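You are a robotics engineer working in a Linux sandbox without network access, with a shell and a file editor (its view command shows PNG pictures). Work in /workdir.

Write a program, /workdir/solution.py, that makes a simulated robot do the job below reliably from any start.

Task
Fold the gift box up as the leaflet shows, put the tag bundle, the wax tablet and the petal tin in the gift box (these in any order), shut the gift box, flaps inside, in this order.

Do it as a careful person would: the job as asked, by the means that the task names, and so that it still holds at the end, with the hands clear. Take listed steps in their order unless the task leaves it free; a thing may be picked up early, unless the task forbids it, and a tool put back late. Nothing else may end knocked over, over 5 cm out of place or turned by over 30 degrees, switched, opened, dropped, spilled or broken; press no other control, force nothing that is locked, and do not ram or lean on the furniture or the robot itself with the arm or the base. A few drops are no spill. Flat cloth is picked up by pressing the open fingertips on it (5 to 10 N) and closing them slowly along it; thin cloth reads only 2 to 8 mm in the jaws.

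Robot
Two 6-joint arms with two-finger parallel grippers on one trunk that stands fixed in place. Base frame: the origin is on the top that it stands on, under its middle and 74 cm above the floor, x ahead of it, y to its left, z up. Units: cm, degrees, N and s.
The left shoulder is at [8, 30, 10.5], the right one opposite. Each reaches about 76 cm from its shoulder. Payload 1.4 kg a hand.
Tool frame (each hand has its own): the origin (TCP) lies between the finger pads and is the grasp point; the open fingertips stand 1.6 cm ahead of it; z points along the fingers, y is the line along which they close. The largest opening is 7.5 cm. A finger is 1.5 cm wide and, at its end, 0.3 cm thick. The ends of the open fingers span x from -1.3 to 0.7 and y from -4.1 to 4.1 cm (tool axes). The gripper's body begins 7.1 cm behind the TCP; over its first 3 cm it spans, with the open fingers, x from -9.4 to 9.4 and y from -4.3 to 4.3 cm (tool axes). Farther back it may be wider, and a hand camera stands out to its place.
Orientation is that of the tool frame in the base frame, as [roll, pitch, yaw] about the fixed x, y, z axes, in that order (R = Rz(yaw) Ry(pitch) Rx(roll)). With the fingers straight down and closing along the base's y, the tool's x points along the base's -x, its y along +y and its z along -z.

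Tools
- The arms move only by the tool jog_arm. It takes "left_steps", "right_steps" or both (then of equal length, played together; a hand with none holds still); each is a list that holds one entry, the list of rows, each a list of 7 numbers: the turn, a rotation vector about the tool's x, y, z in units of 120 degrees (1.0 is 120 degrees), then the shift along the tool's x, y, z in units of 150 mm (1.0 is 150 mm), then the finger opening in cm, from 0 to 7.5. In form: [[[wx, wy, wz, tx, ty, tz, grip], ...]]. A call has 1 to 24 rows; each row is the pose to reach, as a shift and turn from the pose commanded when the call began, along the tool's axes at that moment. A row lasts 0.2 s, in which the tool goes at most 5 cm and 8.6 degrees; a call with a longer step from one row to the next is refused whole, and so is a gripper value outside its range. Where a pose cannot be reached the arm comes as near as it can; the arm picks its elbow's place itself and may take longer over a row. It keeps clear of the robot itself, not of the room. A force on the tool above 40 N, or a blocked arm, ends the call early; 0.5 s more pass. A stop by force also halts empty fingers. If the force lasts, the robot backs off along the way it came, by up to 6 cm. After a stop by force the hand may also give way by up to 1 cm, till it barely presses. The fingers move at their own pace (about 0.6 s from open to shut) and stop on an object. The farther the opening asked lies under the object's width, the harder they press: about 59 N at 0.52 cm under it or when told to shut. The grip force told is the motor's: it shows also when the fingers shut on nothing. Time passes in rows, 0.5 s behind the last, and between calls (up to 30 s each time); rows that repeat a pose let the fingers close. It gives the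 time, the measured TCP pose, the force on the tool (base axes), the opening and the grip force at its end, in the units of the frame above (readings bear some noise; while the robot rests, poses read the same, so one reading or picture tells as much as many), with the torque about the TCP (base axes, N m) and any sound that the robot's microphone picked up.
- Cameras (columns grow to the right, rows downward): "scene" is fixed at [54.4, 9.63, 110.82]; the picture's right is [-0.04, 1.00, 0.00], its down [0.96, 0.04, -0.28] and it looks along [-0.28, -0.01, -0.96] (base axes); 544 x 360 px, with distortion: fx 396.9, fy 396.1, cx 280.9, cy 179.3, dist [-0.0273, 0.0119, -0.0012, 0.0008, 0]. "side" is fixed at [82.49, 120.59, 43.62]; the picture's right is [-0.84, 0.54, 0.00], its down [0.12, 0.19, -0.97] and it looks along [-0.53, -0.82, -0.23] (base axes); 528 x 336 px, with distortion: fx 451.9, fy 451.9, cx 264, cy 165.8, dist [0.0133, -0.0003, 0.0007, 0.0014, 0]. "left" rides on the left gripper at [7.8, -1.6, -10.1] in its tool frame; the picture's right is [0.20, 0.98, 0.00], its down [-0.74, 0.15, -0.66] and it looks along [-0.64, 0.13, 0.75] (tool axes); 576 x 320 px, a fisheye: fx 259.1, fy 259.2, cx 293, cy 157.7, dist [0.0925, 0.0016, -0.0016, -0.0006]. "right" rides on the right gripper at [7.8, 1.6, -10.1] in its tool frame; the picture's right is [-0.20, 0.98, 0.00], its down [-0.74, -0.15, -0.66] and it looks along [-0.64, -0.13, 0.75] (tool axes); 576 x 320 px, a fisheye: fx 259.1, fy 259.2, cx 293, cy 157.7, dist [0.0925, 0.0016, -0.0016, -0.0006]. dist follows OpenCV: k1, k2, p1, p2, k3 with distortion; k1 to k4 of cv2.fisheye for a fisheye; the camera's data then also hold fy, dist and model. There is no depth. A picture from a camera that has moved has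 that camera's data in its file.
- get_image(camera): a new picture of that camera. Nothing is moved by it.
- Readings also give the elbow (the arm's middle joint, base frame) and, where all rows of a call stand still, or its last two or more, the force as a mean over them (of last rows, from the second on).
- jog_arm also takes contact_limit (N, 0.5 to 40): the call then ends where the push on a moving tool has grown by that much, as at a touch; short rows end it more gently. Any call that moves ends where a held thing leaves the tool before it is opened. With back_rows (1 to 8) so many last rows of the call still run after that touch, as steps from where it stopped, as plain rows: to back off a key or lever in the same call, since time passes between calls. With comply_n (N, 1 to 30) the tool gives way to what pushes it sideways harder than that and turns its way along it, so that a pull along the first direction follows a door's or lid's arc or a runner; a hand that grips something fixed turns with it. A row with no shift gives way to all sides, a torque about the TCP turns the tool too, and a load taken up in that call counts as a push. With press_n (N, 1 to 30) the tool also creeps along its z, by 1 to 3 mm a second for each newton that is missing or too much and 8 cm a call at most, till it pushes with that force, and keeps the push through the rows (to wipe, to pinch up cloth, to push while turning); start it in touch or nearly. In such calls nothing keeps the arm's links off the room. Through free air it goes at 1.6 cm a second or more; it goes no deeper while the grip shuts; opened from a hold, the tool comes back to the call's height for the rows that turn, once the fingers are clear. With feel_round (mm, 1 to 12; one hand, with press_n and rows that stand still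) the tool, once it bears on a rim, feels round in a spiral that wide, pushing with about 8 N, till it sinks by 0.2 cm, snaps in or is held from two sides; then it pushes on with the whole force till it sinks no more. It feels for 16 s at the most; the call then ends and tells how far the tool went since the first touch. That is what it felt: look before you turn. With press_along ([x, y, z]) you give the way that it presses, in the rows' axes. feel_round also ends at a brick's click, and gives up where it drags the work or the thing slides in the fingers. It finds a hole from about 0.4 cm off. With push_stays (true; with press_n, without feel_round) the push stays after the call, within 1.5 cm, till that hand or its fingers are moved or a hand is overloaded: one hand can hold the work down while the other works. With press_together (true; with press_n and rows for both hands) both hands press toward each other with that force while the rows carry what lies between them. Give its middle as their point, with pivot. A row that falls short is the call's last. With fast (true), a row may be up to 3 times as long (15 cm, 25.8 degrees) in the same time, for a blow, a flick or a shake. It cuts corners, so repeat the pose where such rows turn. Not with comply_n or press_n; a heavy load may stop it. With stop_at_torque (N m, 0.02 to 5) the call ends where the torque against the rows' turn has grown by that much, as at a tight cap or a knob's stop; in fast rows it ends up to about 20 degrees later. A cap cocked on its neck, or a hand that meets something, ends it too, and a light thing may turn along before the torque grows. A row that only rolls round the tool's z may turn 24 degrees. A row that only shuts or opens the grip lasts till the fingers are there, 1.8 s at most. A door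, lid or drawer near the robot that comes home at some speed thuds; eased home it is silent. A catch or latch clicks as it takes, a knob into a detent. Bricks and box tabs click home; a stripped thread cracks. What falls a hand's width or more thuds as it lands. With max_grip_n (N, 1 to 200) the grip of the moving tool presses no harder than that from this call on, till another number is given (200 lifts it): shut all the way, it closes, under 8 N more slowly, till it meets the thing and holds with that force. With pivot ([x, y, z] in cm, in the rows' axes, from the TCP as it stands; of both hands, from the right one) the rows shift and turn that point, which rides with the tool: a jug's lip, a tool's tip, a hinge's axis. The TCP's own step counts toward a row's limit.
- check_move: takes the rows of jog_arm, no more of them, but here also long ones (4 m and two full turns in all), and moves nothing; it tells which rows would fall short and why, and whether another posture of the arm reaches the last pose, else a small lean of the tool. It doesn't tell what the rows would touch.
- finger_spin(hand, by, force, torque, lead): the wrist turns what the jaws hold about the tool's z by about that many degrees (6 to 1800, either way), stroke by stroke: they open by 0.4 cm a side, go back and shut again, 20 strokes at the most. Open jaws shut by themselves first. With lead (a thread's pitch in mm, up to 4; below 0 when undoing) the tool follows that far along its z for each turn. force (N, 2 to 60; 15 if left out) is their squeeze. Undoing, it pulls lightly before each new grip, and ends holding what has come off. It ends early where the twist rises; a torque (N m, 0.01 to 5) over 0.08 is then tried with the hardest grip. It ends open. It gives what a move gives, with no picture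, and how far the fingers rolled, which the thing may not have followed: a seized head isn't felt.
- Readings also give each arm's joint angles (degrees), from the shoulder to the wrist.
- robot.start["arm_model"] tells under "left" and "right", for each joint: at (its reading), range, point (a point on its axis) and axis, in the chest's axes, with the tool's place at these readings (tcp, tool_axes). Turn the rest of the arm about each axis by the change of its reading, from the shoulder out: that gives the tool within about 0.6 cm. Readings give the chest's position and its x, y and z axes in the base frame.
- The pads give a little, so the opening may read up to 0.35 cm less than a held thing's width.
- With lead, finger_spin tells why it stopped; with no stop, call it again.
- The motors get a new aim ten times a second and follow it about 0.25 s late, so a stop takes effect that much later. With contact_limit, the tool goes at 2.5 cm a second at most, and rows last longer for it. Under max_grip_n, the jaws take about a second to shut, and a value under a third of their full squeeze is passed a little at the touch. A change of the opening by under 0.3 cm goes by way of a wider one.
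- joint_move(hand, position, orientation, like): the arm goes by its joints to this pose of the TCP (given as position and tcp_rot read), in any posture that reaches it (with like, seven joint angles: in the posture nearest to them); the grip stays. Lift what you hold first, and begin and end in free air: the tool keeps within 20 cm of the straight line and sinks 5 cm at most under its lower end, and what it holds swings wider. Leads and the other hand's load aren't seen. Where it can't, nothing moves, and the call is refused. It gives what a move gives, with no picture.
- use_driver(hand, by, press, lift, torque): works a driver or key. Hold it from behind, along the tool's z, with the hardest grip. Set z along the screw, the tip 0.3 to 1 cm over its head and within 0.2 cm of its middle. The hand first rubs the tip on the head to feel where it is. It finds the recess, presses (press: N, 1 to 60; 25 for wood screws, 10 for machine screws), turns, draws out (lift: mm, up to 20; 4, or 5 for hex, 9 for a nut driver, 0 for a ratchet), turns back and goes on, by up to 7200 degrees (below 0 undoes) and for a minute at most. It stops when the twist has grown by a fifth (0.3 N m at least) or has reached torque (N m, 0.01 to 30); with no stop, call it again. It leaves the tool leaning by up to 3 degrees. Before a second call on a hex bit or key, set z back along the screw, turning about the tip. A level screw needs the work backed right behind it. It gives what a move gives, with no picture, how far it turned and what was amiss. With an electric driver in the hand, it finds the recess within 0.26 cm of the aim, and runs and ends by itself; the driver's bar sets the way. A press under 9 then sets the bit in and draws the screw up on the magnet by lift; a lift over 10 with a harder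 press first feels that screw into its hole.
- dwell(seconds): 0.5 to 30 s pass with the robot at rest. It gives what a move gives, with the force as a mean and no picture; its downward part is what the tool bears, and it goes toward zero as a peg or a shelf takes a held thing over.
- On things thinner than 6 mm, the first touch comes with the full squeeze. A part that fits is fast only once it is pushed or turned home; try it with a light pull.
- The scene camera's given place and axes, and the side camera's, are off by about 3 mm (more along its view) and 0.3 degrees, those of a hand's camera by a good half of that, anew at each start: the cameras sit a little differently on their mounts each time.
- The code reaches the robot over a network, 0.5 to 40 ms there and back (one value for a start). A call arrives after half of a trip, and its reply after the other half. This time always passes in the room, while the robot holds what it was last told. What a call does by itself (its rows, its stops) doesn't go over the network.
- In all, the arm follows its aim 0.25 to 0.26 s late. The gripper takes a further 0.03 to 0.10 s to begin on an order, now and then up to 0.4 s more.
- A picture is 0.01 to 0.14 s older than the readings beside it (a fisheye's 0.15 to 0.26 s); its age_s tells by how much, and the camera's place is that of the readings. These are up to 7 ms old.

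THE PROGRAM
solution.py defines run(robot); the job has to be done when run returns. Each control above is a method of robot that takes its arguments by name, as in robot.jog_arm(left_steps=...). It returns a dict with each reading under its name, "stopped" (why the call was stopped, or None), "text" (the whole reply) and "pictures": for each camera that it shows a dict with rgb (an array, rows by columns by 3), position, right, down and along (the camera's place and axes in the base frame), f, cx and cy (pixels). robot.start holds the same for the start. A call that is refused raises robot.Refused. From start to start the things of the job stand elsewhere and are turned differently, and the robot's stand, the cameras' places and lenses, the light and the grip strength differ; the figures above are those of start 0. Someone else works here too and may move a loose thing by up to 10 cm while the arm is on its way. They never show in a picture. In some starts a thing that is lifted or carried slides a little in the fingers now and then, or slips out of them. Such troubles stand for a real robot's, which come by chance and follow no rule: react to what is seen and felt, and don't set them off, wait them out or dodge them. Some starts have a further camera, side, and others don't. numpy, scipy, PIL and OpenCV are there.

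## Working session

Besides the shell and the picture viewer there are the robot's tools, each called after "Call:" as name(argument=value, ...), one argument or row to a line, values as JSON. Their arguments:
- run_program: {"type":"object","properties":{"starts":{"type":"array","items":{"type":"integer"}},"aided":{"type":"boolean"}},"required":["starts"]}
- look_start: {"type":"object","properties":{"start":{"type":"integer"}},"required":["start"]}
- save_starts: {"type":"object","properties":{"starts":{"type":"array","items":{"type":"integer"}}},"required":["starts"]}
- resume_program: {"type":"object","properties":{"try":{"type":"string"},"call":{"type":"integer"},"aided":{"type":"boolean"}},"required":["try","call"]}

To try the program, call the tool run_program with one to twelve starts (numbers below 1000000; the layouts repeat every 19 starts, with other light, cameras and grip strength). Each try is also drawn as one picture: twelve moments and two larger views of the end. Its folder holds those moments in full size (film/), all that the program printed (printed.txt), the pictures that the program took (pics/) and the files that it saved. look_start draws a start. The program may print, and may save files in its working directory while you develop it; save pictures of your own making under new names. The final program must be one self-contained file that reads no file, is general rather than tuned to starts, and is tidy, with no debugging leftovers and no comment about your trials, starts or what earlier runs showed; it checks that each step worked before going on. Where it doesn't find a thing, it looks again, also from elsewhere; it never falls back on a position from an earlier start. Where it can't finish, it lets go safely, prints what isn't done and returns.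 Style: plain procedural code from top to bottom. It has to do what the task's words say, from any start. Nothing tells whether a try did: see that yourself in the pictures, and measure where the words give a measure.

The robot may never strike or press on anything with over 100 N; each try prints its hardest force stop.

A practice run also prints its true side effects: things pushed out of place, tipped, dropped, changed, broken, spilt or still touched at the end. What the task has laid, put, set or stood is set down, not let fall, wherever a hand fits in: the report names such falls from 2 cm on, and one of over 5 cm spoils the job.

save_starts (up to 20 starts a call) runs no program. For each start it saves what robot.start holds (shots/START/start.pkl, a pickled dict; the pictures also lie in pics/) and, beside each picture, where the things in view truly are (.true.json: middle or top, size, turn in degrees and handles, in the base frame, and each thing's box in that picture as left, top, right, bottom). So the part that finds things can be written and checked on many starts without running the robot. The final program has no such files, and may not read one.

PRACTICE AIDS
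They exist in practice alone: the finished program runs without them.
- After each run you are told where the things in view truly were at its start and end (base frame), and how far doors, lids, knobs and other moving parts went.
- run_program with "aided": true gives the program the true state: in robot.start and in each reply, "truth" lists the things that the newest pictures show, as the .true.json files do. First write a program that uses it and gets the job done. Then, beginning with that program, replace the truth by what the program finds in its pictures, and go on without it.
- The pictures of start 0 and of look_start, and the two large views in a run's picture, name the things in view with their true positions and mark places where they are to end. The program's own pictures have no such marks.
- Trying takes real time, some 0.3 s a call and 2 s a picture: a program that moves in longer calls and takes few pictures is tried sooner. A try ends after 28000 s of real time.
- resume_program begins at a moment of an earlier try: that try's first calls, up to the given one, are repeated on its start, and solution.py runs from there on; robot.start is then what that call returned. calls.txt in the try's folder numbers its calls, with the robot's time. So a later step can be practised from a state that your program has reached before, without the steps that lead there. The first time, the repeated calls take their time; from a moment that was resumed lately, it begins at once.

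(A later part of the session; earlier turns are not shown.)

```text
start 48: the program ran to its end; ended at 1451 s after 413 calls; force stops 0; side effects: none; picture: runs/059_start48/film.png
truly, at the start (base frame, cm): gift box middle [18.2, -4.7, 0.2], turned 71.0 degrees; tag bundle middle [12.7, -56.0, 0.8], turned 37.0 degrees; gift box inside top [18.1, -4.7, 0.3], turned 71.0 degrees; wax tablet middle [1.8, -46.6, 0.8], turned 150.0 degrees; petal tin middle [21.9, 14.7, 0.9], turned -68.0 degrees; gift box left front ear middle [22.7, -18.2, 0.2], turned to -0.0 degrees (shut 90.0, open 0.0); gift box inner wall middle [30.8, -9.1, 0.2], turned to -0.0 degrees (shut 90.0, open 0.0); gift box wall top middle [28.5, -8.3, 0.2], turned to -0.0 degrees (shut 90.0, open 0.0); gift box front wall middle [26.2, -7.5, 0.2], turned to -0.0 degrees (shut 90.0, open 0.0); gift box right front ear middle [30.1, 3.1, 0.2], turned to -0.0 degrees (shut 90.0, open 0.0); gift box left side middle [14.5, -15.4, 0.2], turned to 0.0 degrees (shut 90.0, open 0.0); gift box right side middle [22.0, 6.0, 0.2], turned to 0.0 degrees (shut 90.0, open 0.0); gift box right back ear middle [14.0, 8.7, 0.2], turned to 0.0 degrees (shut 90.0, open 0.0); gift box left back ear middle [6.6, -12.6, 0.2], turned to 0.0 degrees (shut 90.0, open 0.0); gift box right lid wing middle [5.9, 10.4, 0.2], turned to 0.0 degrees (shut 90.0, open 0.0); gift box back wall middle [10.3, -2.0, 0.2], turned to -0.0 degrees (shut 90.0, open 0.0)
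truly, at the end (base frame, cm): gift box middle [29.3, 0.4, 0.2], turned 91.0 degrees; tag bundle middle [12.7, -56.0, 0.8], turned 37.0 degrees; gift box inside top [29.1, 0.4, 0.3], turned 91.0 degrees; wax tablet middle [1.8, -46.6, 0.8], turned 150.0 degrees; petal tin middle [25.3, 27.2, 0.9], turned -23.0 degrees; gift box right front ear middle [35.5, 7.3, 2.6], turned to 81.8 degrees (shut 90.0, open 0.0); gift box right side middle [29.1, 9.9, 2.3], turned to 82.7 degrees (shut 90.0, open 0.0); gift box left side middle [29.4, -9.0, 2.3], turned to 83.3 degrees (shut 90.0, open 0.0); gift box left front ear middle [35.6, -6.2, 2.6], turned to 82.3 degrees (shut 90.0, open 0.0); gift box left back ear middle [21.0, -9.1, 2.3], turned to -0.8 degrees (shut 90.0, open 0.0); gift box right back ear middle [22.9, 7.4, 2.6], turned to 82.1 degrees (shut 90.0, open 0.0); gift box wall top middle [40.2, 0.6, 0.1], turned to 0.0 degrees (shut 90.0, open 0.0); gift box inner wall middle [42.6, 0.6, 0.1], turned to 0.0 degrees (shut 90.0, open 0.0); gift box front wall middle [37.7, 0.5, 0.1], turned to -0.1 degrees (shut 90.0, open 0.0); gift box left lid wing middle [12.8, -10.0, 0.2], turned to 0.5 degrees (shut 90.0, open 0.0); gift box right lid wing middle [12.5, 10.5, 0.2], turned to 0.4 degrees (shut 90.0, open 0.0)
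truly, parts that move: gift box left front ear turns from 90 (shut) to 0 (open) degrees: -0 at the start, -10.8 to 139.8 on the way, 82.3 at the end; gift box inner wall turns from 90 (shut) to 0 (open) degrees: -0 at the start, -0 to -0 on the way, 0 at the end; gift box wall top turns from 90 (shut) to 0 (open) degrees: -0 at the start, -0 to -0 on the way, 0 at the end; gift box front wall turns from 90 (shut) to 0 (open) degrees: -0 at the start, -0.1 to 0.1 on the way, -0.1 at the end; gift box right front ear turns from 90 (shut) to 0 (open) degrees: -0 at the start, -10.3 to 140.1 on the way, 81.8 at the end; gift box left side turns from 90 (shut) to 0 (open) degrees: 0 at the start, 0 to 139.5 on the way, 83.3 at the end; gift box right side turns from 90 (shut) to 0 (open) degrees: 0 at the start, 0 to 139.3 on the way, 82.7 at the end; gift box right back ear turns from 90 (shut) to 0 (open) degrees: 0 at the start, -10.3 to 139.6 on the way, 82.1 at the end
Not done: could not turn an ear in.
cpu 402 calls 413 time 1450

start 49: the program ran to its end; ended at 1542 s after 532 calls; force stops 0; side effects: none; picture: runs/059_start49/film.png
truly, at the start (base frame, cm): gift box middle [20.6, 9.5, 0.2], turned 82.0 degrees; tag bundle middle [14.6, -21.1, 0.8], turned -28.0 degrees; gift box inside top [20.5, 9.5, 0.3], turned 82.0 degrees; wax tablet middle [24.2, -16.4, 0.8], turned 177.0 degrees; petal tin middle [22.1, 30.1, 0.9], turned -129.0 degrees; gift box right front ear middle [30.7, 19.5, 0.2], turned to -0.0 degrees (shut 90.0, open 0.0); gift box right side middle [22.2, 20.7, 0.2], turned to 0.0 degrees (shut 90.0, open 0.0); gift box inner wall middle [33.9, 7.7, 0.2], turned to -0.0 degrees (shut 90.0, open 0.0);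 gift box wall top middle [31.4, 8.0, 0.2], turned to -0.0 degrees (shut 90.0, open 0.0); gift box front wall middle [29.0, 8.3, 0.2], turned to -0.0 degrees (shut 90.0, open 0.0); gift box right back ear middle [13.9, 21.8, 0.2], turned to 0.0 degrees (shut 90.0, open 0.0); gift box left front ear middle [27.7, -2.9, 0.2], turned to -0.0 degrees (shut 90.0, open 0.0); gift box back wall middle [12.3, 10.6, 0.2], turned to -0.0 degrees (shut 90.0, open 0.0); gift box left side middle [19.1, -1.7, 0.2], turned to 0.0 degrees (shut 90.0, open 0.0); gift box right lid wing middle [5.6, 21.9, 0.2], turned to 0.0 degrees (shut 90.0, open 0.0); gift box lid middle [4.4, 11.7, 0.2], turned to -0.0 degrees (shut 90.0, open 0.0)
truly, at the end (base frame, cm): gift box middle [23.5, -11.7, 0.2], turned 0.0 degrees; tag bundle middle [28.0, -12.3, 1.1], turned -1.0 degrees; gift box inside top [23.5, -11.6, 0.3], turned 0.0 degrees; wax tablet middle [18.3, -13.1, 1.1], turned -179.0 degrees; petal tin middle [23.3, -11.3, 1.2], turned 164.0 degrees; gift box right front ear middle [29.9, -17.7, 2.3], turned to 89.6 degrees (shut 90.0, open 0.0); gift box wall top middle [23.5, -17.7, 4.5], turned to 76.1 degrees (shut 90.0, open 0.0); gift box right lid wing middle [32.3, -11.3, 3.0], turned to 87.5 degrees (shut 90.0, open 0.0); gift box right side middle [32.7, -11.7, 2.3], turned to 89.7 degrees (shut 90.0, open 0.0); gift box front wall middle [23.5, -18.0, 2.3], turned to 89.5 degrees (shut 90.0, open 0.0); gift box lid flap middle [23.5, -16.8, 3.0], turned to 87.6 degrees (shut 90.0, open 0.0); gift box inner wall middle [23.5, -17.3, 2.5], turned to 102.7 degrees (shut 90.0, open 0.0); gift box lid middle [23.5, -11.0, 4.6], turned to 91.7 degrees (shut 90.0, open 0.0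); gift box right back ear middle [30.2, -5.8, 2.3], turned to 89.3 degrees (shut 90.0, open 0.0); gift box left front ear middle [17.1, -17.7, 2.3], turned to 89.6 degrees (shut 90.0, open 0.0); gift box back wall middle [23.5, -5.3, 2.3], turned to 86.9 degrees (shut 90.0, open 0.0)
truly, parts that move: gift box right front ear turns from 90 (shut) to 0 (open) degrees: -0 at the start, -13.3 to 140.4 on the way, 89.6 at the end; gift box right side turns from 90 (shut) to 0 (open) degrees: 0 at the start, 0 to 140.7 on the way, 89.7 at the end; gift box inner wall turns from 90 (shut) to 0 (open) degrees: -0 at the start, -0.2 to 110.5 on the way, 102.7 at the end; gift box wall top turns from 90 (shut) to 0 (open) degrees: -0 at the start, -0 to 97.7 on the way, 76.1 at the end; gift box front wall turns from 90 (shut) to 0 (open) degrees: -0 at the start, -0.1 to 92.6 on the way, 89.5 at the end; gift box right back ear turns from 90 (shut) to 0 (open) degrees: 0 at the start, -13.3 to 139.3 on the way, 89.3 at the end; gift box left front ear turns from 90 (shut) to 0 (open) degrees: -0 at the start, -10.4 to 140.7 on the way, 89.6 at the end; gift box back wall turns from 90 (shut) to 0 (open) degrees: -0 at the start, -2.9 to 90.7 on the way, 86.9 at the end
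Done: the gift box is folded, packed and shut.
cpu 472 calls 532 time 1542

start 50: the program ran to its end; ended at 1073 s after 347 calls; force stops 2, the hardest at 40 N; side effects: gift box on the floor; picture: runs/059_start50/film.png
truly, at the start (base frame, cm): gift box middle [24.0, 2.7, 0.2], turned 124.0 degrees; tag bundle middle [46.6, -12.0, 0.8], turned -105.0 degrees; gift box inside top [23.8, 2.6, 0.3], turned 124.0 degrees; wax tablet middle [34.7, -14.6, 0.8], turned -45.0 degrees; petal tin middle [-0.7, 21.2, 0.9], turned 75.0 degrees; gift box right front ear middle [24.9, 16.9, 0.2], turned to -0.0 degrees (shut 90.0, open 0.0); gift box inner wall middle [35.1, 10.1, 0.2], turned to -0.0 degrees (shut 90.0, open 0.0); gift box wall top middle [33.1, 8.7, 0.2], turned to -0.0 degrees (shut 90.0, open 0.0); gift box front wall middle [31.0, 7.4, 0.2], turned to -0.0 degrees (shut 90.0, open 0.0); gift box left back ear middle [23.3, -11.3, 0.2], turned to 0.0 degrees (shut 90.0, open 0.0); gift box left side middle [30.2, -6.7, 0.2], turned to 0.0 degrees (shut 90.0, open 0.0); gift box left front ear middle [37.4, -1.9, 0.2], turned to -0.0 degrees (shut 90.0, open 0.0); gift box left lid wing middle [15.8, -15.0, 0.2], turned to 0.0 degrees (shut 90.0, open 0.0); gift box right side middle [17.7, 12.1, 0.2], turned to 0.0 degrees (shut 90.0, open 0.0); gift box back wall middle [17.0, -1.9, 0.2], turned to -0.0 degrees (shut 90.0, open 0.0); gift box right back ear middle [10.8, 7.5, 0.2], turned to 0.0 degrees (shut 90.0, open 0.0)
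truly, at the end (base frame, cm): gift box middle [32.2, 24.5, -73.8], turned 113.0 degrees; tag bundle middle [46.6, -12.0, 0.8], turned -105.0 degrees; gift box inside top [32.1, 24.5, -73.7], turned 113.0 degrees; wax tablet middle [34.7, -14.6, 0.8], turned -45.0 degrees; petal tin middle [-0.7, 21.2, 0.9], turned 75.0 degrees
truly, parts that move: gift box right front ear turns from 90 (shut) to 0 (open) degrees: -0 at the start, -17 to 139.3 on the way, 82.9 at the end; gift box inner wall turns from 90 (shut) to 0 (open) degrees: -0 at the start, -1.4 to 119.9 on the way, 63 at the end; gift box wall top turns from 90 (shut) to 0 (open) degrees: -0 at the start, -0 to 98.8 on the way, 52 at the end; gift box front wall turns from 90 (shut) to 0 (open) degrees: -0 at the start, -0.2 to 92.3 on the way, 53.8 at the end; gift box left back ear turns from 90 (shut) to 0 (open) degrees: 0 at the start, -14.3 to 134.5 on the way, 74.1 at the end; gift box left side turns from 90 (shut) to 0 (open) degrees: 0 at the start, 0 to 141.2 on the way, 84.5 at the end; gift box left front ear turns from 90 (shut) to 0 (open) degrees: -0 at the start, -14.3 to 140.1 on the way, 85.5 at the end; gift box left lid wing turns from 90 (shut) to 0 (open) degrees: 0 at the start, 0 to 1 on the way, 1 at the end
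Not done: could not see what came of trying to raise the back wall.
cpu 614 calls 347 time 1073

start 51: the program ran to its end; ended at 1490 s after 492 calls; force stops 0; side effects: none; picture: runs/059_start51/film.png
truly, at the start (base frame, cm): gift box middle [15.8, -12.0, 0.2], turned 86.0 degrees; tag bundle middle [6.2, -45.0, 0.8], turned -109.0 degrees; gift box inside top [15.6, -11.9, 0.3], turned 86.0 degrees; wax tablet middle [19.0, -43.2, 0.8], turned -172.0 degrees; petal tin middle [21.8, 8.9, 0.9], turned -160.0 degrees; gift box left front ear middle [23.5, -23.9, 0.2], turned to -0.0 degrees (shut 90.0, open 0.0); gift box inner wall middle [29.1, -13.0, 0.2], turned to -0.0 degrees (shut 90.0, open 0.0); gift box wall top middle [26.6, -12.8, 0.2], turned to -0.0 degrees (shut 90.0, open 0.0); gift box front wall middle [24.2, -12.6, 0.2], turned to -0.0 degrees (shut 90.0, open 0.0); gift box left side middle [14.9, -23.2, 0.2], turned to 0.0 degrees (shut 90.0, open 0.0); gift box right front ear middle [25.2, -1.4, 0.2], turned to -0.0 degrees (shut 90.0, open 0.0); gift box left back ear middle [6.6, -22.6, 0.2], turned to 0.0 degrees (shut 90.0, open 0.0); gift box right side middle [16.6, -0.7, 0.2], turned to 0.0 degrees (shut 90.0, open 0.0); gift box back wall middle [7.4, -11.3, 0.2], turned to -0.0 degrees (shut 90.0, open 0.0); gift box left lid wing middle [-1.6, -20.9, 0.2], turned to 0.0 degrees (shut 90.0, open 0.0); gift box right back ear middle [8.3, -0.1, 0.2], turned to 0.0 degrees (shut 90.0, open 0.0)
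truly, at the end (base frame, cm): gift box middle [21.0, 5.2, 0.2], turned -151.0 degrees; tag bundle middle [16.7, 3.3, 1.1], turned -152.0 degrees; gift box inside top [21.1, 5.1, 0.3], turned -151.0 degrees; wax tablet middle [24.9, 8.7, 1.1], turned -151.0 degrees; petal tin middle [21.3, 5.7, 1.2], turned -140.0 degrees; gift box left side middle [29.0, 9.7, 2.3], turned to 89.5 degrees (shut 90.0, open 0.0); gift box left lid wing middle [28.9, 9.1, 2.9], turned to 87.4 degrees (shut 90.0, open 0.0); gift box left front ear middle [23.8, 13.6, 2.3], turned to 89.5 degrees (shut 90.0, open 0.0); gift box wall top middle [18.1, 10.4, 4.5], turned to 77.8 degrees (shut 90.0, open 0.0); gift box left back ear middle [29.8, 3.3, 2.3], turned to 89.3 degrees (shut 90.0, open 0.0); gift box lid flap middle [18.5, 9.7, 2.7], turned to 86.4 degrees (shut 90.0, open 0.0); gift box front wall middle [18.0, 10.7, 2.3], turned to 89.5 degrees (shut 90.0, open 0.0); gift box inner wall middle [18.3, 10.1, 2.5], turned to 101.1 degrees (shut 90.0, open 0.0); gift box lid middle [21.4, 4.6, 4.4], turned to 93.1 degrees (shut 90.0, open 0.0); gift box back wall middle [24.1, -0.3, 2.3], turned to 87.0 degrees (shut 90.0, open 0.0); gift box right back ear middle [18.0, -3.2, 2.3], turned to 89.3 degrees (shut 90.0, open 0.0)
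truly, parts that move: gift box left front ear turns from 90 (shut) to 0 (open) degrees: -0 at the start, -12.2 to 139.7 on the way, 89.5 at the end; gift box inner wall turns from 90 (shut) to 0 (open) degrees: -0 at the start, -0.8 to 109.8 on the way, 101.1 at the end; gift box wall top turns from 90 (shut) to 0 (open) degrees: -0 at the start, -0 to 98 on the way, 77.8 at the end; gift box front wall turns from 90 (shut) to 0 (open) degrees: -0 at the start, -0.2 to 92.8 on the way, 89.5 at the end; gift box left side turns from 90 (shut) to 0 (open) degrees: 0 at the start, 0 to 140.2 on the way, 89.5 at the end; gift box right front ear turns from 90 (shut) to 0 (open) degrees: -0 at the start, -11.4 to 140.3 on the way, 89.5 at the end; gift box left back ear turns from 90 (shut) to 0 (open) degrees: 0 at the start, -12.2 to 140.2 on the way, 89.3 at the end; gift box right side turns from 90 (shut) to 0 (open) degrees: 0 at the start, 0 to 139.8 on the way, 89.5 at the end
Done: the gift box is folded, packed and shut.
cpu 410 calls 492 time 1490

start 52: the program ran to its end; ended at 1765 s after 582 calls; force stops 2, the hardest at 40 N; side effects: none; picture: runs/059_start52/film.png
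truly, at the start (base frame, cm): gift box middle [19.9, -7.8, 0.2], turned 82.0 degrees; tag bundle middle [18.0, -39.7, 0.8], turned -168.0 degrees; gift box inside top [19.7, -7.8, 0.3], turned 82.0 degrees; wax tablet middle [11.2, -56.9, 0.8], turned 171.0 degrees; petal tin middle [25.7, 15.8, 0.9], turned -46.0 degrees; gift box left front ear middle [26.7, -20.3, 0.2], turned to -0.0 degrees (shut 90.0, open 0.0); gift box inner wall middle [33.1, -9.8, 0.2], turned to -0.0 degrees (shut 90.0, open 0.0); gift box wall top middle [30.7, -9.4, 0.2], turned to -0.0 degrees (shut 90.0, open 0.0); gift box front wall middle [28.2, -9.0, 0.2], turned to -0.0 degrees (shut 90.0, open 0.0); gift box left side middle [18.2, -19.0, 0.2], turned to 0.0 degrees (shut 90.0, open 0.0); gift box right front ear middle [30.1, 2.1, 0.2], turned to -0.0 degrees (shut 90.0, open 0.0); gift box right side middle [21.5, 3.4, 0.2], turned to 0.0 degrees (shut 90.0, open 0.0); gift box left back ear middle [9.9, -17.7, 0.2], turned to 0.0 degrees (shut 90.0, open 0.0); gift box right back ear middle [13.3, 4.6, 0.2], turned to 0.0 degrees (shut 90.0, open 0.0); gift box back wall middle [11.5, -6.6, 0.2], turned to -0.0 degrees (shut 90.0, open 0.0); gift box left lid wing middle [1.9, -15.5, 0.2], turned to 0.0 degrees (shut 90.0, open 0.0)
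truly, at the end (base frame, cm): gift box middle [17.7, -7.2, 0.2], turned 9.0 degrees; tag bundle middle [22.1, -5.3, 1.1], turned 9.0 degrees; gift box inside top [17.7, -7.0, 0.3], turned 9.0 degrees; wax tablet middle [12.4, -7.5, 1.1], turned 9.0 degrees; petal tin middle [17.3, -7.2, 1.2], turned -124.0 degrees; gift box right front ear middle [25.3, -12.4, 2.6], turned to 83.1 degrees (shut 90.0, open 0.0); gift box wall top middle [19.1, -16.6, 3.4], turned to 44.2 degrees (shut 90.0, open 0.0); gift box inner wall middle [18.9, -14.9, 5.0], turned to 58.0 degrees (shut 90.0, open 0.0); gift box front wall middle [18.9, -15.0, 1.6], turned to 42.1 degrees (shut 90.0, open 0.0); gift box right side middle [27.0, -5.8, 2.3], turned to 83.0 degrees (shut 90.0, open 0.0); gift box right lid wing middle [25.5, -0.1, 8.8], turned to 84.7 degrees (shut 90.0, open 0.0); gift box lid flap middle [17.1, -3.2, 14.5], turned to 72.8 degrees (shut 90.0, open 0.0); gift box left front ear middle [11.9, -14.4, 2.7], turned to 83.6 degrees (shut 90.0, open 0.0); gift box right back ear middle [23.7, 0.0, 2.6], turned to 83.1 degrees (shut 90.0, open 0.0); gift box lid middle [16.6, 0.1, 9.0], turned to 56.8 degrees (shut 90.0, open 0.0); gift box back wall middle [16.5, 0.4, 1.8], turned to 49.8 degrees (shut 90.0, open 0.0)
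truly, parts that move: gift box left front ear turns from 90 (shut) to 0 (open) degrees: -0 at the start, -5.8 to 140.7 on the way, 83.6 at the end; gift box inner wall turns from 90 (shut) to 0 (open) degrees: -0 at the start, -0 to 111.9 on the way, 58 at the end; gift box wall top turns from 90 (shut) to 0 (open) degrees: -0 at the start, -0 to 86.5 on the way, 44.2 at the end; gift box front wall turns from 90 (shut) to 0 (open) degrees: -0 at the start, -0.5 to 92 on the way, 42.1 at the end; gift box left side turns from 90 (shut) to 0 (open) degrees: 0 at the start, 0 to 137.2 on the way, 82.1 at the end; gift box right front ear turns from 90 (shut) to 0 (open) degrees: -0 at the start, -9.1 to 139.7 on the way, 83.1 at the end; gift box right side turns from 90 (shut) to 0 (open) degrees: 0 at the start, 0 to 138.7 on the way, 83 at the end; gift box left back ear turns from 90 (shut) to 0 (open) degrees: 0 at the start, -5.8 to 140.4 on the way, 83.7 at the end
Not done: could not see what came of trying to shut the lid.
cpu 646 calls 582 time 1765

start 53: the program ran to its end; ended at 1205 s after 395 calls; force stops 0; side effects: none; picture: runs/059_start53/film.png
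truly, at the start (base frame, cm): gift box middle [21.9, 13.4, 0.2], turned 89.0 degrees; tag bundle middle [21.4, -16.5, 0.8], turned 172.0 degrees; gift box inside top [21.7, 13.4, 0.3], turned 89.0 degrees; wax tablet middle [12.3, -13.4, 0.8], turned 111.0 degrees; petal tin middle [10.9, 45.0, 0.9], turned -37.0 degrees; gift box right front ear middle [30.8, 24.5, 0.2], turned to -0.0 degrees (shut 90.0, open 0.0); gift box inner wall middle [35.2, 13.1, 0.2], turned to -0.0 degrees (shut 90.0, open 0.0); gift box wall top middle [32.8, 13.1, 0.2], turned to -0.0 degrees (shut 90.0, open 0.0); gift box right side middle [22.1, 24.7, 0.2], turned to 0.0 degrees (shut 90.0, open 0.0); gift box front wall middle [30.3, 13.2, 0.2], turned to -0.0 degrees (shut 90.0, open 0.0); gift box right back ear middle [13.8, 24.9, 0.2], turned to 0.0 degrees (shut 90.0, open 0.0); gift box left front ear middle [30.2, 1.9, 0.2], turned to -0.0 degrees (shut 90.0, open 0.0); gift box back wall middle [13.4, 13.6, 0.2], turned to -0.0 degrees (shut 90.0, open 0.0); gift box left side middle [21.6, 2.1, 0.2], turned to 0.0 degrees (shut 90.0, open 0.0); gift box right lid wing middle [5.5, 24.0, 0.2], turned to 0.0 degrees (shut 90.0, open 0.0); gift box lid middle [5.5, 13.8, 0.2], turned to -0.0 degrees (shut 90.0, open 0.0)
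truly, at the end (base frame, cm): gift box middle [48.5, -21.0, -68.1], turned 154.0 degrees; tag bundle middle [23.4, -25.0, 0.8], turned 171.0 degrees; gift box inside top [48.6, -20.8, -68.3], turned 154.0 degrees; wax tablet middle [6.8, -12.1, 0.8], turned 111.0 degrees; petal tin middle [10.9, 45.0, 0.9], turned -37.0 degrees
truly, parts that move: gift box right front ear turns from 90 (shut) to 0 (open) degrees: -0 at the start, -21.9 to 140.3 on the way, 89.1 at the end; gift box inner wall turns from 90 (shut) to 0 (open) degrees: -0 at the start, -1.6 to 112 on the way, 80.7 at the end; gift box wall top turns from 90 (shut) to 0 (open) degrees: -0 at the start, -0 to 82.3 on the way, 57.4 at the end; gift box right side turns from 90 (shut) to 0 (open) degrees: 0 at the start, 0 to 143.8 on the way, 87.9 at the end; gift box front wall turns from 90 (shut) to 0 (open) degrees: -0 at the start, -0.3 to 92.1 on the way, 84.7 at the end; gift box right back ear turns from 90 (shut) to 0 (open) degrees: 0 at the start, -21.9 to 139.2 on the way, 82.6 at the end; gift box left front ear turns from 90 (shut) to 0 (open) degrees: -0 at the start, -11.9 to 140.1 on the way, 89.1 at the end; gift box back wall turns from 90 (shut) to 0 (open) degrees: -0 at the start, -2.2 to 73.5 on the way, 33 at the end
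Not done: could not see what came of trying to move the box within reach.
cpu 619 calls 395 time 1205

start 54: the program ran to its end; ended at 1500 s after 498 calls; force stops 0; side effects: none; picture: runs/059_start54/film.png
truly, at the start (base frame, cm): gift box middle [20.4, -13.6, 0.2], turned 107.0 degrees; tag bundle middle [17.2, -37.6, 0.8], turned 130.0 degrees; gift box inside top [20.3, -13.6, 0.3], turned 107.0 degrees; wax tablet middle [21.1, -48.4, 0.8], turned -99.0 degrees; petal tin middle [14.6, 11.0, 0.9], turned -158.0 degrees; gift box left front ear middle [32.0, -21.8, 0.2], turned to -0.0 degrees (shut 90.0, open 0.0); gift box left side middle [23.8, -24.4, 0.2], turned to 0.0 degrees (shut 90.0, open 0.0); gift box inner wall middle [33.2, -9.6, 0.2], turned to -0.0 degrees (shut 90.0, open 0.0); gift box wall top middle [30.9, -10.3, 0.2], turned to -0.0 degrees (shut 90.0, open 0.0); gift box front wall middle [28.5, -11.1, 0.2], turned to -0.0 degrees (shut 90.0, open 0.0); gift box left back ear middle [15.8, -26.8, 0.2], turned to 0.0 degrees (shut 90.0, open 0.0); gift box back wall middle [12.4, -16.1, 0.2], turned to -0.0 degrees (shut 90.0, open 0.0); gift box left lid wing middle [7.6, -28.3, 0.2], turned to 0.0 degrees (shut 90.0, open 0.0); gift box right front ear middle [25.3, -0.2, 0.2], turned to -0.0 degrees (shut 90.0, open 0.0); gift box right side middle [17.1, -2.8, 0.2], turned to 0.0 degrees (shut 90.0, open 0.0); gift box lid middle [4.8, -18.4, 0.2], turned to -0.0 degrees (shut 90.0, open 0.0)
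truly, at the end (base frame, cm): gift box middle [23.2, 10.3, 0.2], turned -179.0 degrees; tag bundle middle [18.2, 11.2, 1.1], turned 0.0 degrees; gift box inside top [23.2, 10.2, 0.3], turned -179.0 degrees; wax tablet middle [28.4, 10.2, 1.1], turned -179.0 degrees; petal tin middle [23.3, 10.7, 1.2], turned 146.0 degrees; gift box left front ear middle [29.5, 16.4, 2.3], turned to 89.6 degrees (shut 90.0, open 0.0); gift box wall top middle [23.0, 16.3, 4.5], turned to 76.4 degrees (shut 90.0, open 0.0); gift box left side middle [32.3, 10.5, 2.3], turned to 89.5 degrees (shut 90.0, open 0.0); gift box left lid wing middle [31.9, 10.1, 3.0], turned to 87.4 degrees (shut 90.0, open 0.0); gift box front wall middle [23.0, 16.6, 2.3], turned to 89.5 degrees (shut 90.0, open 0.0); gift box lid flap middle [23.0, 15.5, 2.9], turned to 87.2 degrees (shut 90.0, open 0.0); gift box inner wall middle [23.0, 15.9, 2.5], turned to 102.4 degrees (shut 90.0, open 0.0); gift box lid middle [23.2, 9.6, 4.5], turned to 92.1 degrees (shut 90.0, open 0.0); gift box left back ear middle [30.0, 4.5, 2.3], turned to 89.3 degrees (shut 90.0, open 0.0); gift box right front ear middle [16.6, 16.1, 2.3], turned to 89.6 degrees (shut 90.0, open 0.0); gift box back wall middle [23.3, 4.0, 2.3], turned to 86.9 degrees (shut 90.0, open 0.0)
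truly, parts that move: gift box left front ear turns from 90 (shut) to 0 (open) degrees: -0 at the start, -11.6 to 140.3 on the way, 89.6 at the end; gift box left side turns from 90 (shut) to 0 (open) degrees: 0 at the start, 0 to 139.9 on the way, 89.5 at the end; gift box inner wall turns from 90 (shut) to 0 (open) degrees: -0 at the start, -1.6 to 110.9 on the way, 102.4 at the end; gift box wall top turns from 90 (shut) to 0 (open) degrees: -0 at the start, -0 to 99 on the way, 76.4 at the end; gift box front wall turns from 90 (shut) to 0 (open) degrees: -0 at the start, -0.1 to 92.8 on the way, 89.5 at the end; gift box left back ear turns from 90 (shut) to 0 (open) degrees: 0 at the start, -11.6 to 139.7 on the way, 89.3 at the end; gift box back wall turns from 90 (shut) to 0 (open) degrees: -0 at the start, -3 to 90.6 on the way, 86.9 at the end; gift box left lid wing turns from 90 (shut) to 0 (open) degrees: 0 at the start, 0 to 142.1 on the way, 87.4 at the end
Done: the gift box is folded, packed and shut.
cpu 394 calls 498 time 1500

start 55: the program ran to its end; ended at 1589 s after 540 calls; force stops 0; side effects: none; picture: runs/059_start55/film.png
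truly, at the start (base frame, cm): gift box middle [13.5, -12.8, 0.2], turned 101.0 degrees; tag bundle middle [19.1, -42.6, 0.8], turned 123.0 degrees; gift box inside top [13.4, -12.8, 0.3], turned 101.0 degrees; wax tablet middle [14.7, -55.7, 0.8], turned -156.0 degrees; petal tin middle [16.6, 12.3, 0.9], turned -17.0 degrees; gift box left front ear middle [24.2, -22.2, 0.2], turned to -0.0 degrees (shut 90.0, open 0.0); gift box inner wall middle [26.6, -10.2, 0.2], turned to 0.0 degrees (shut 90.0, open 0.0); gift box wall top middle [24.2, -10.7, 0.2], turned to -0.0 degrees (shut 90.0, open 0.0); gift box left side middle [15.7, -23.9, 0.2], turned to 0.0 degrees (shut 90.0, open 0.0); gift box front wall middle [21.8, -11.1, 0.2], turned to -0.0 degrees (shut 90.0, open 0.0); gift box left back ear middle [7.5, -25.5, 0.2], turned to 0.0 degrees (shut 90.0, open 0.0); gift box right front ear middle [19.8, 0.0, 0.2], turned to -0.0 degrees (shut 90.0, open 0.0); gift box back wall middle [5.3, -14.4, 0.2], turned to -0.0 degrees (shut 90.0, open 0.0); gift box right side middle [11.3, -1.7, 0.2], turned to 0.0 degrees (shut 90.0, open 0.0); gift box left lid wing middle [-0.8, -26.1, 0.2], turned to 0.0 degrees (shut 90.0, open 0.0)
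truly, at the end (base frame, cm): gift box middle [21.3, 6.8, 0.2], turned -149.0 degrees; tag bundle middle [16.4, 5.4, 1.1], turned 32.0 degrees; gift box inside top [21.4, 6.6, 0.3], turned -149.0 degrees; wax tablet middle [25.7, 9.5, 1.1], turned -150.0 degrees; petal tin middle [21.9, 7.2, 1.2], turned -16.0 degrees; gift box left lid wing middle [29.0, 11.0, 3.4], turned to 87.1 degrees (shut 90.0, open 0.0); gift box left side middle [29.1, 11.6, 2.3], turned to 88.8 degrees (shut 90.0, open 0.0); gift box left front ear middle [23.7, 15.2, 2.4], turned to 89.5 degrees (shut 90.0, open 0.0); gift box left back ear middle [30.1, 5.2, 2.3], turned to 89.2 degrees (shut 90.0, open 0.0); gift box wall top middle [18.2, 11.9, 4.5], turned to 81.9 degrees (shut 90.0, open 0.0); gift box lid flap middle [18.6, 11.1, 3.7], turned to 89.6 degrees (shut 90.0, open 0.0); gift box front wall middle [18.0, 12.2, 2.3], turned to 89.4 degrees (shut 90.0, open 0.0); gift box inner wall middle [18.4, 11.6, 2.4], turned to 97.0 degrees (shut 90.0, open 0.0); gift box lid middle [21.7, 6.1, 4.9], turned to 88.6 degrees (shut 90.0, open 0.0); gift box back wall middle [24.6, 1.3, 2.3], turned to 86.6 degrees (shut 90.0, open 0.0); gift box right front ear middle [12.7, 8.5, 2.4], turned to 89.5 degrees (shut 90.0, open 0.0)
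truly, parts that move: gift box left front ear turns from 90 (shut) to 0 (open) degrees: -0 at the start, -15 to 139.6 on the way, 89.5 at the end; gift box inner wall turns from 90 (shut) to 0 (open) degrees: 0 at the start, -1.5 to 111.2 on the way, 97 at the end; gift box wall top turns from 90 (shut) to 0 (open) degrees: -0 at the start, -0 to 98.6 on the way, 81.9 at the end; gift box left side turns from 90 (shut) to 0 (open) degrees: 0 at the start, 0 to 141.6 on the way, 88.8 at the end; gift box front wall turns from 90 (shut) to 0 (open) degrees: -0 at the start, -0.1 to 92.1 on the way, 89.4 at the end; gift box left back ear turns from 90 (shut) to 0 (open) degrees: 0 at the start, -15 to 139.8 on the way, 89.2 at the end; gift box right front ear turns from 90 (shut) to 0 (open) degrees: -0 at the start, -14.5 to 140.2 on the way, 89.5 at the end; gift box back wall turns from 90 (shut) to 0 (open) degrees: -0 at the start, -3.8 to 90.7 on the way, 86.6 at the end
Done: the gift box is folded, packed and shut.
cpu 431 calls 540 time 1589

start 56: the program ran to its end; ended at 1506 s after 511 calls; force stops 0; side effects: none; picture: runs/059_start56/film.png
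truly, at the start (base frame, cm): gift box middle [19.2, -14.6, 0.2], turned 83.0 degrees; tag bundle middle [13.8, -47.8, 0.8], turned 23.0 degrees; gift box inside top [19.1, -14.5, 0.3], turned 83.0 degrees; wax tablet middle [26.4, -34.3, 0.8], turned -168.0 degrees; petal tin middle [23.9, 14.9, 0.9], turned 148.0 degrees; gift box left front ear middle [26.4, -26.8, 0.2], turned to -0.0 degrees (shut 90.0, open 0.0); gift box inner wall middle [32.5, -16.2, 0.2], turned to -0.0 degrees (shut 90.0, open 0.0); gift box wall top middle [30.1, -15.9, 0.2], turned to -0.0 degrees (shut 90.0, open 0.0); gift box front wall middle [27.6, -15.6, 0.2], turned to -0.0 degrees (shut 90.0, open 0.0); gift box left side middle [17.9, -25.8, 0.2], turned to 0.0 degrees (shut 90.0, open 0.0); gift box right front ear middle [29.2, -4.4, 0.2], turned to -0.0 degrees (shut 90.0, open 0.0); gift box left back ear middle [9.6, -24.7, 0.2], turned to 0.0 degrees (shut 90.0, open 0.0); gift box right side middle [20.6, -3.3, 0.2], turned to 0.0 degrees (shut 90.0, open 0.0); gift box back wall middle [10.9, -13.5, 0.2], turned to -0.0 degrees (shut 90.0, open 0.0); gift box right back ear middle [12.3, -2.3, 0.2], turned to 0.0 degrees (shut 90.0, open 0.0); gift box left lid wing middle [1.5, -22.8, 0.2], turned to 0.0 degrees (shut 90.0, open 0.0)
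truly, at the end (base frame, cm): gift box middle [24.0, -10.6, 0.2], turned -1.0 degrees; tag bundle middle [28.1, -11.2, 1.1], turned 178.0 degrees; gift box inside top [24.0, -10.4, 0.3], turned -1.0 degrees; wax tablet middle [18.4, -11.0, 1.1], turned -1.0 degrees; petal tin middle [23.4, -10.1, 1.2], turned 25.0 degrees; gift box right front ear middle [30.3, -16.6, 2.3], turned to 89.5 degrees (shut 90.0, open 0.0); gift box wall top middle [23.9, -16.5, 4.5], turned to 78.7 degrees (shut 90.0, open 0.0); gift box right side middle [33.2, -10.8, 2.3], turned to 89.5 degrees (shut 90.0, open 0.0); gift box right lid wing middle [32.8, -10.3, 2.8], turned to 87.4 degrees (shut 90.0, open 0.0); gift box front wall middle [23.9, -16.8, 2.3], turned to 89.4 degrees (shut 90.0, open 0.0); gift box inner wall middle [23.9, -16.1, 2.5], turned to 100.1 degrees (shut 90.0, open 0.0); gift box lid flap middle [23.9, -15.7, 2.7], turned to 86.2 degrees (shut 90.0, open 0.0); gift box lid middle [24.0, -9.8, 4.4], turned to 93.2 degrees (shut 90.0, open 0.0); gift box left front ear middle [17.4, -16.3, 2.3], turned to 89.5 degrees (shut 90.0, open 0.0); gift box right back ear middle [30.9, -4.8, 2.3], turned to 89.3 degrees (shut 90.0, open 0.0); gift box back wall middle [24.2, -4.2, 2.3], turned to 87.0 degrees (shut 90.0, open 0.0)
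truly, parts that move: gift box left front ear turns from 90 (shut) to 0 (open) degrees: -0 at the start, -10.9 to 140.2 on the way, 89.5 at the end; gift box inner wall turns from 90 (shut) to 0 (open) degrees: -0 at the start, -1 to 109.8 on the way, 100.1 at the end; gift box wall top turns from 90 (shut) to 0 (open) degrees: -0 at the start, -0 to 98.6 on the way, 78.7 at the end; gift box front wall turns from 90 (shut) to 0 (open) degrees: -0 at the start, -0.2 to 92.5 on the way, 89.4 at the end; gift box left side turns from 90 (shut) to 0 (open) degrees: 0 at the start, 0 to 139.6 on the way, 89.5 at the end; gift box right front ear turns from 90 (shut) to 0 (open) degrees: -0 at the start, -14.3 to 139.8 on the way, 89.5 at the end; gift box left back ear turns from 90 (shut) to 0 (open) degrees: 0 at the start, -10.9 to 140.4 on the way, 89.3 at the end; gift box right side turns from 90 (shut) to 0 (open) degrees: 0 at the start, 0 to 141.2 on the way, 89.5 at the end
Done: the gift box is folded, packed and shut.
cpu 380 calls 511 time 1506
```

```bash
cd /workdir; pgrep -af fdry; grep -c . /tmp/f3.txt; grep BAD /tmp/f3.txt | head -20; wc src/*.py; cp -r src src_ctx11; ls runs | tail -14
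```

```text
47
BAD 4 pet [22.1  3.5] 3508s 
    98    373   2636 src/a_geom.py
   273   1618  13029 src/b_arm.py
   361   2655  19808 src/c_see.py
   252   1834  13053 src/d_plan.py
    91    517   6837 src/dbg.py
   180   1181   9113 src/e_track.py
   385   3551  24553 src/f_fold.py
   394   2505  19535 src/g_job.py
  2034  14234 108564 total
058_start5
058_start7
059_start40
059_start42
059_start43
059_start48
059_start49
059_start50
059_start51
059_start52
059_start53
059_start54
059_start55
059_start56
```

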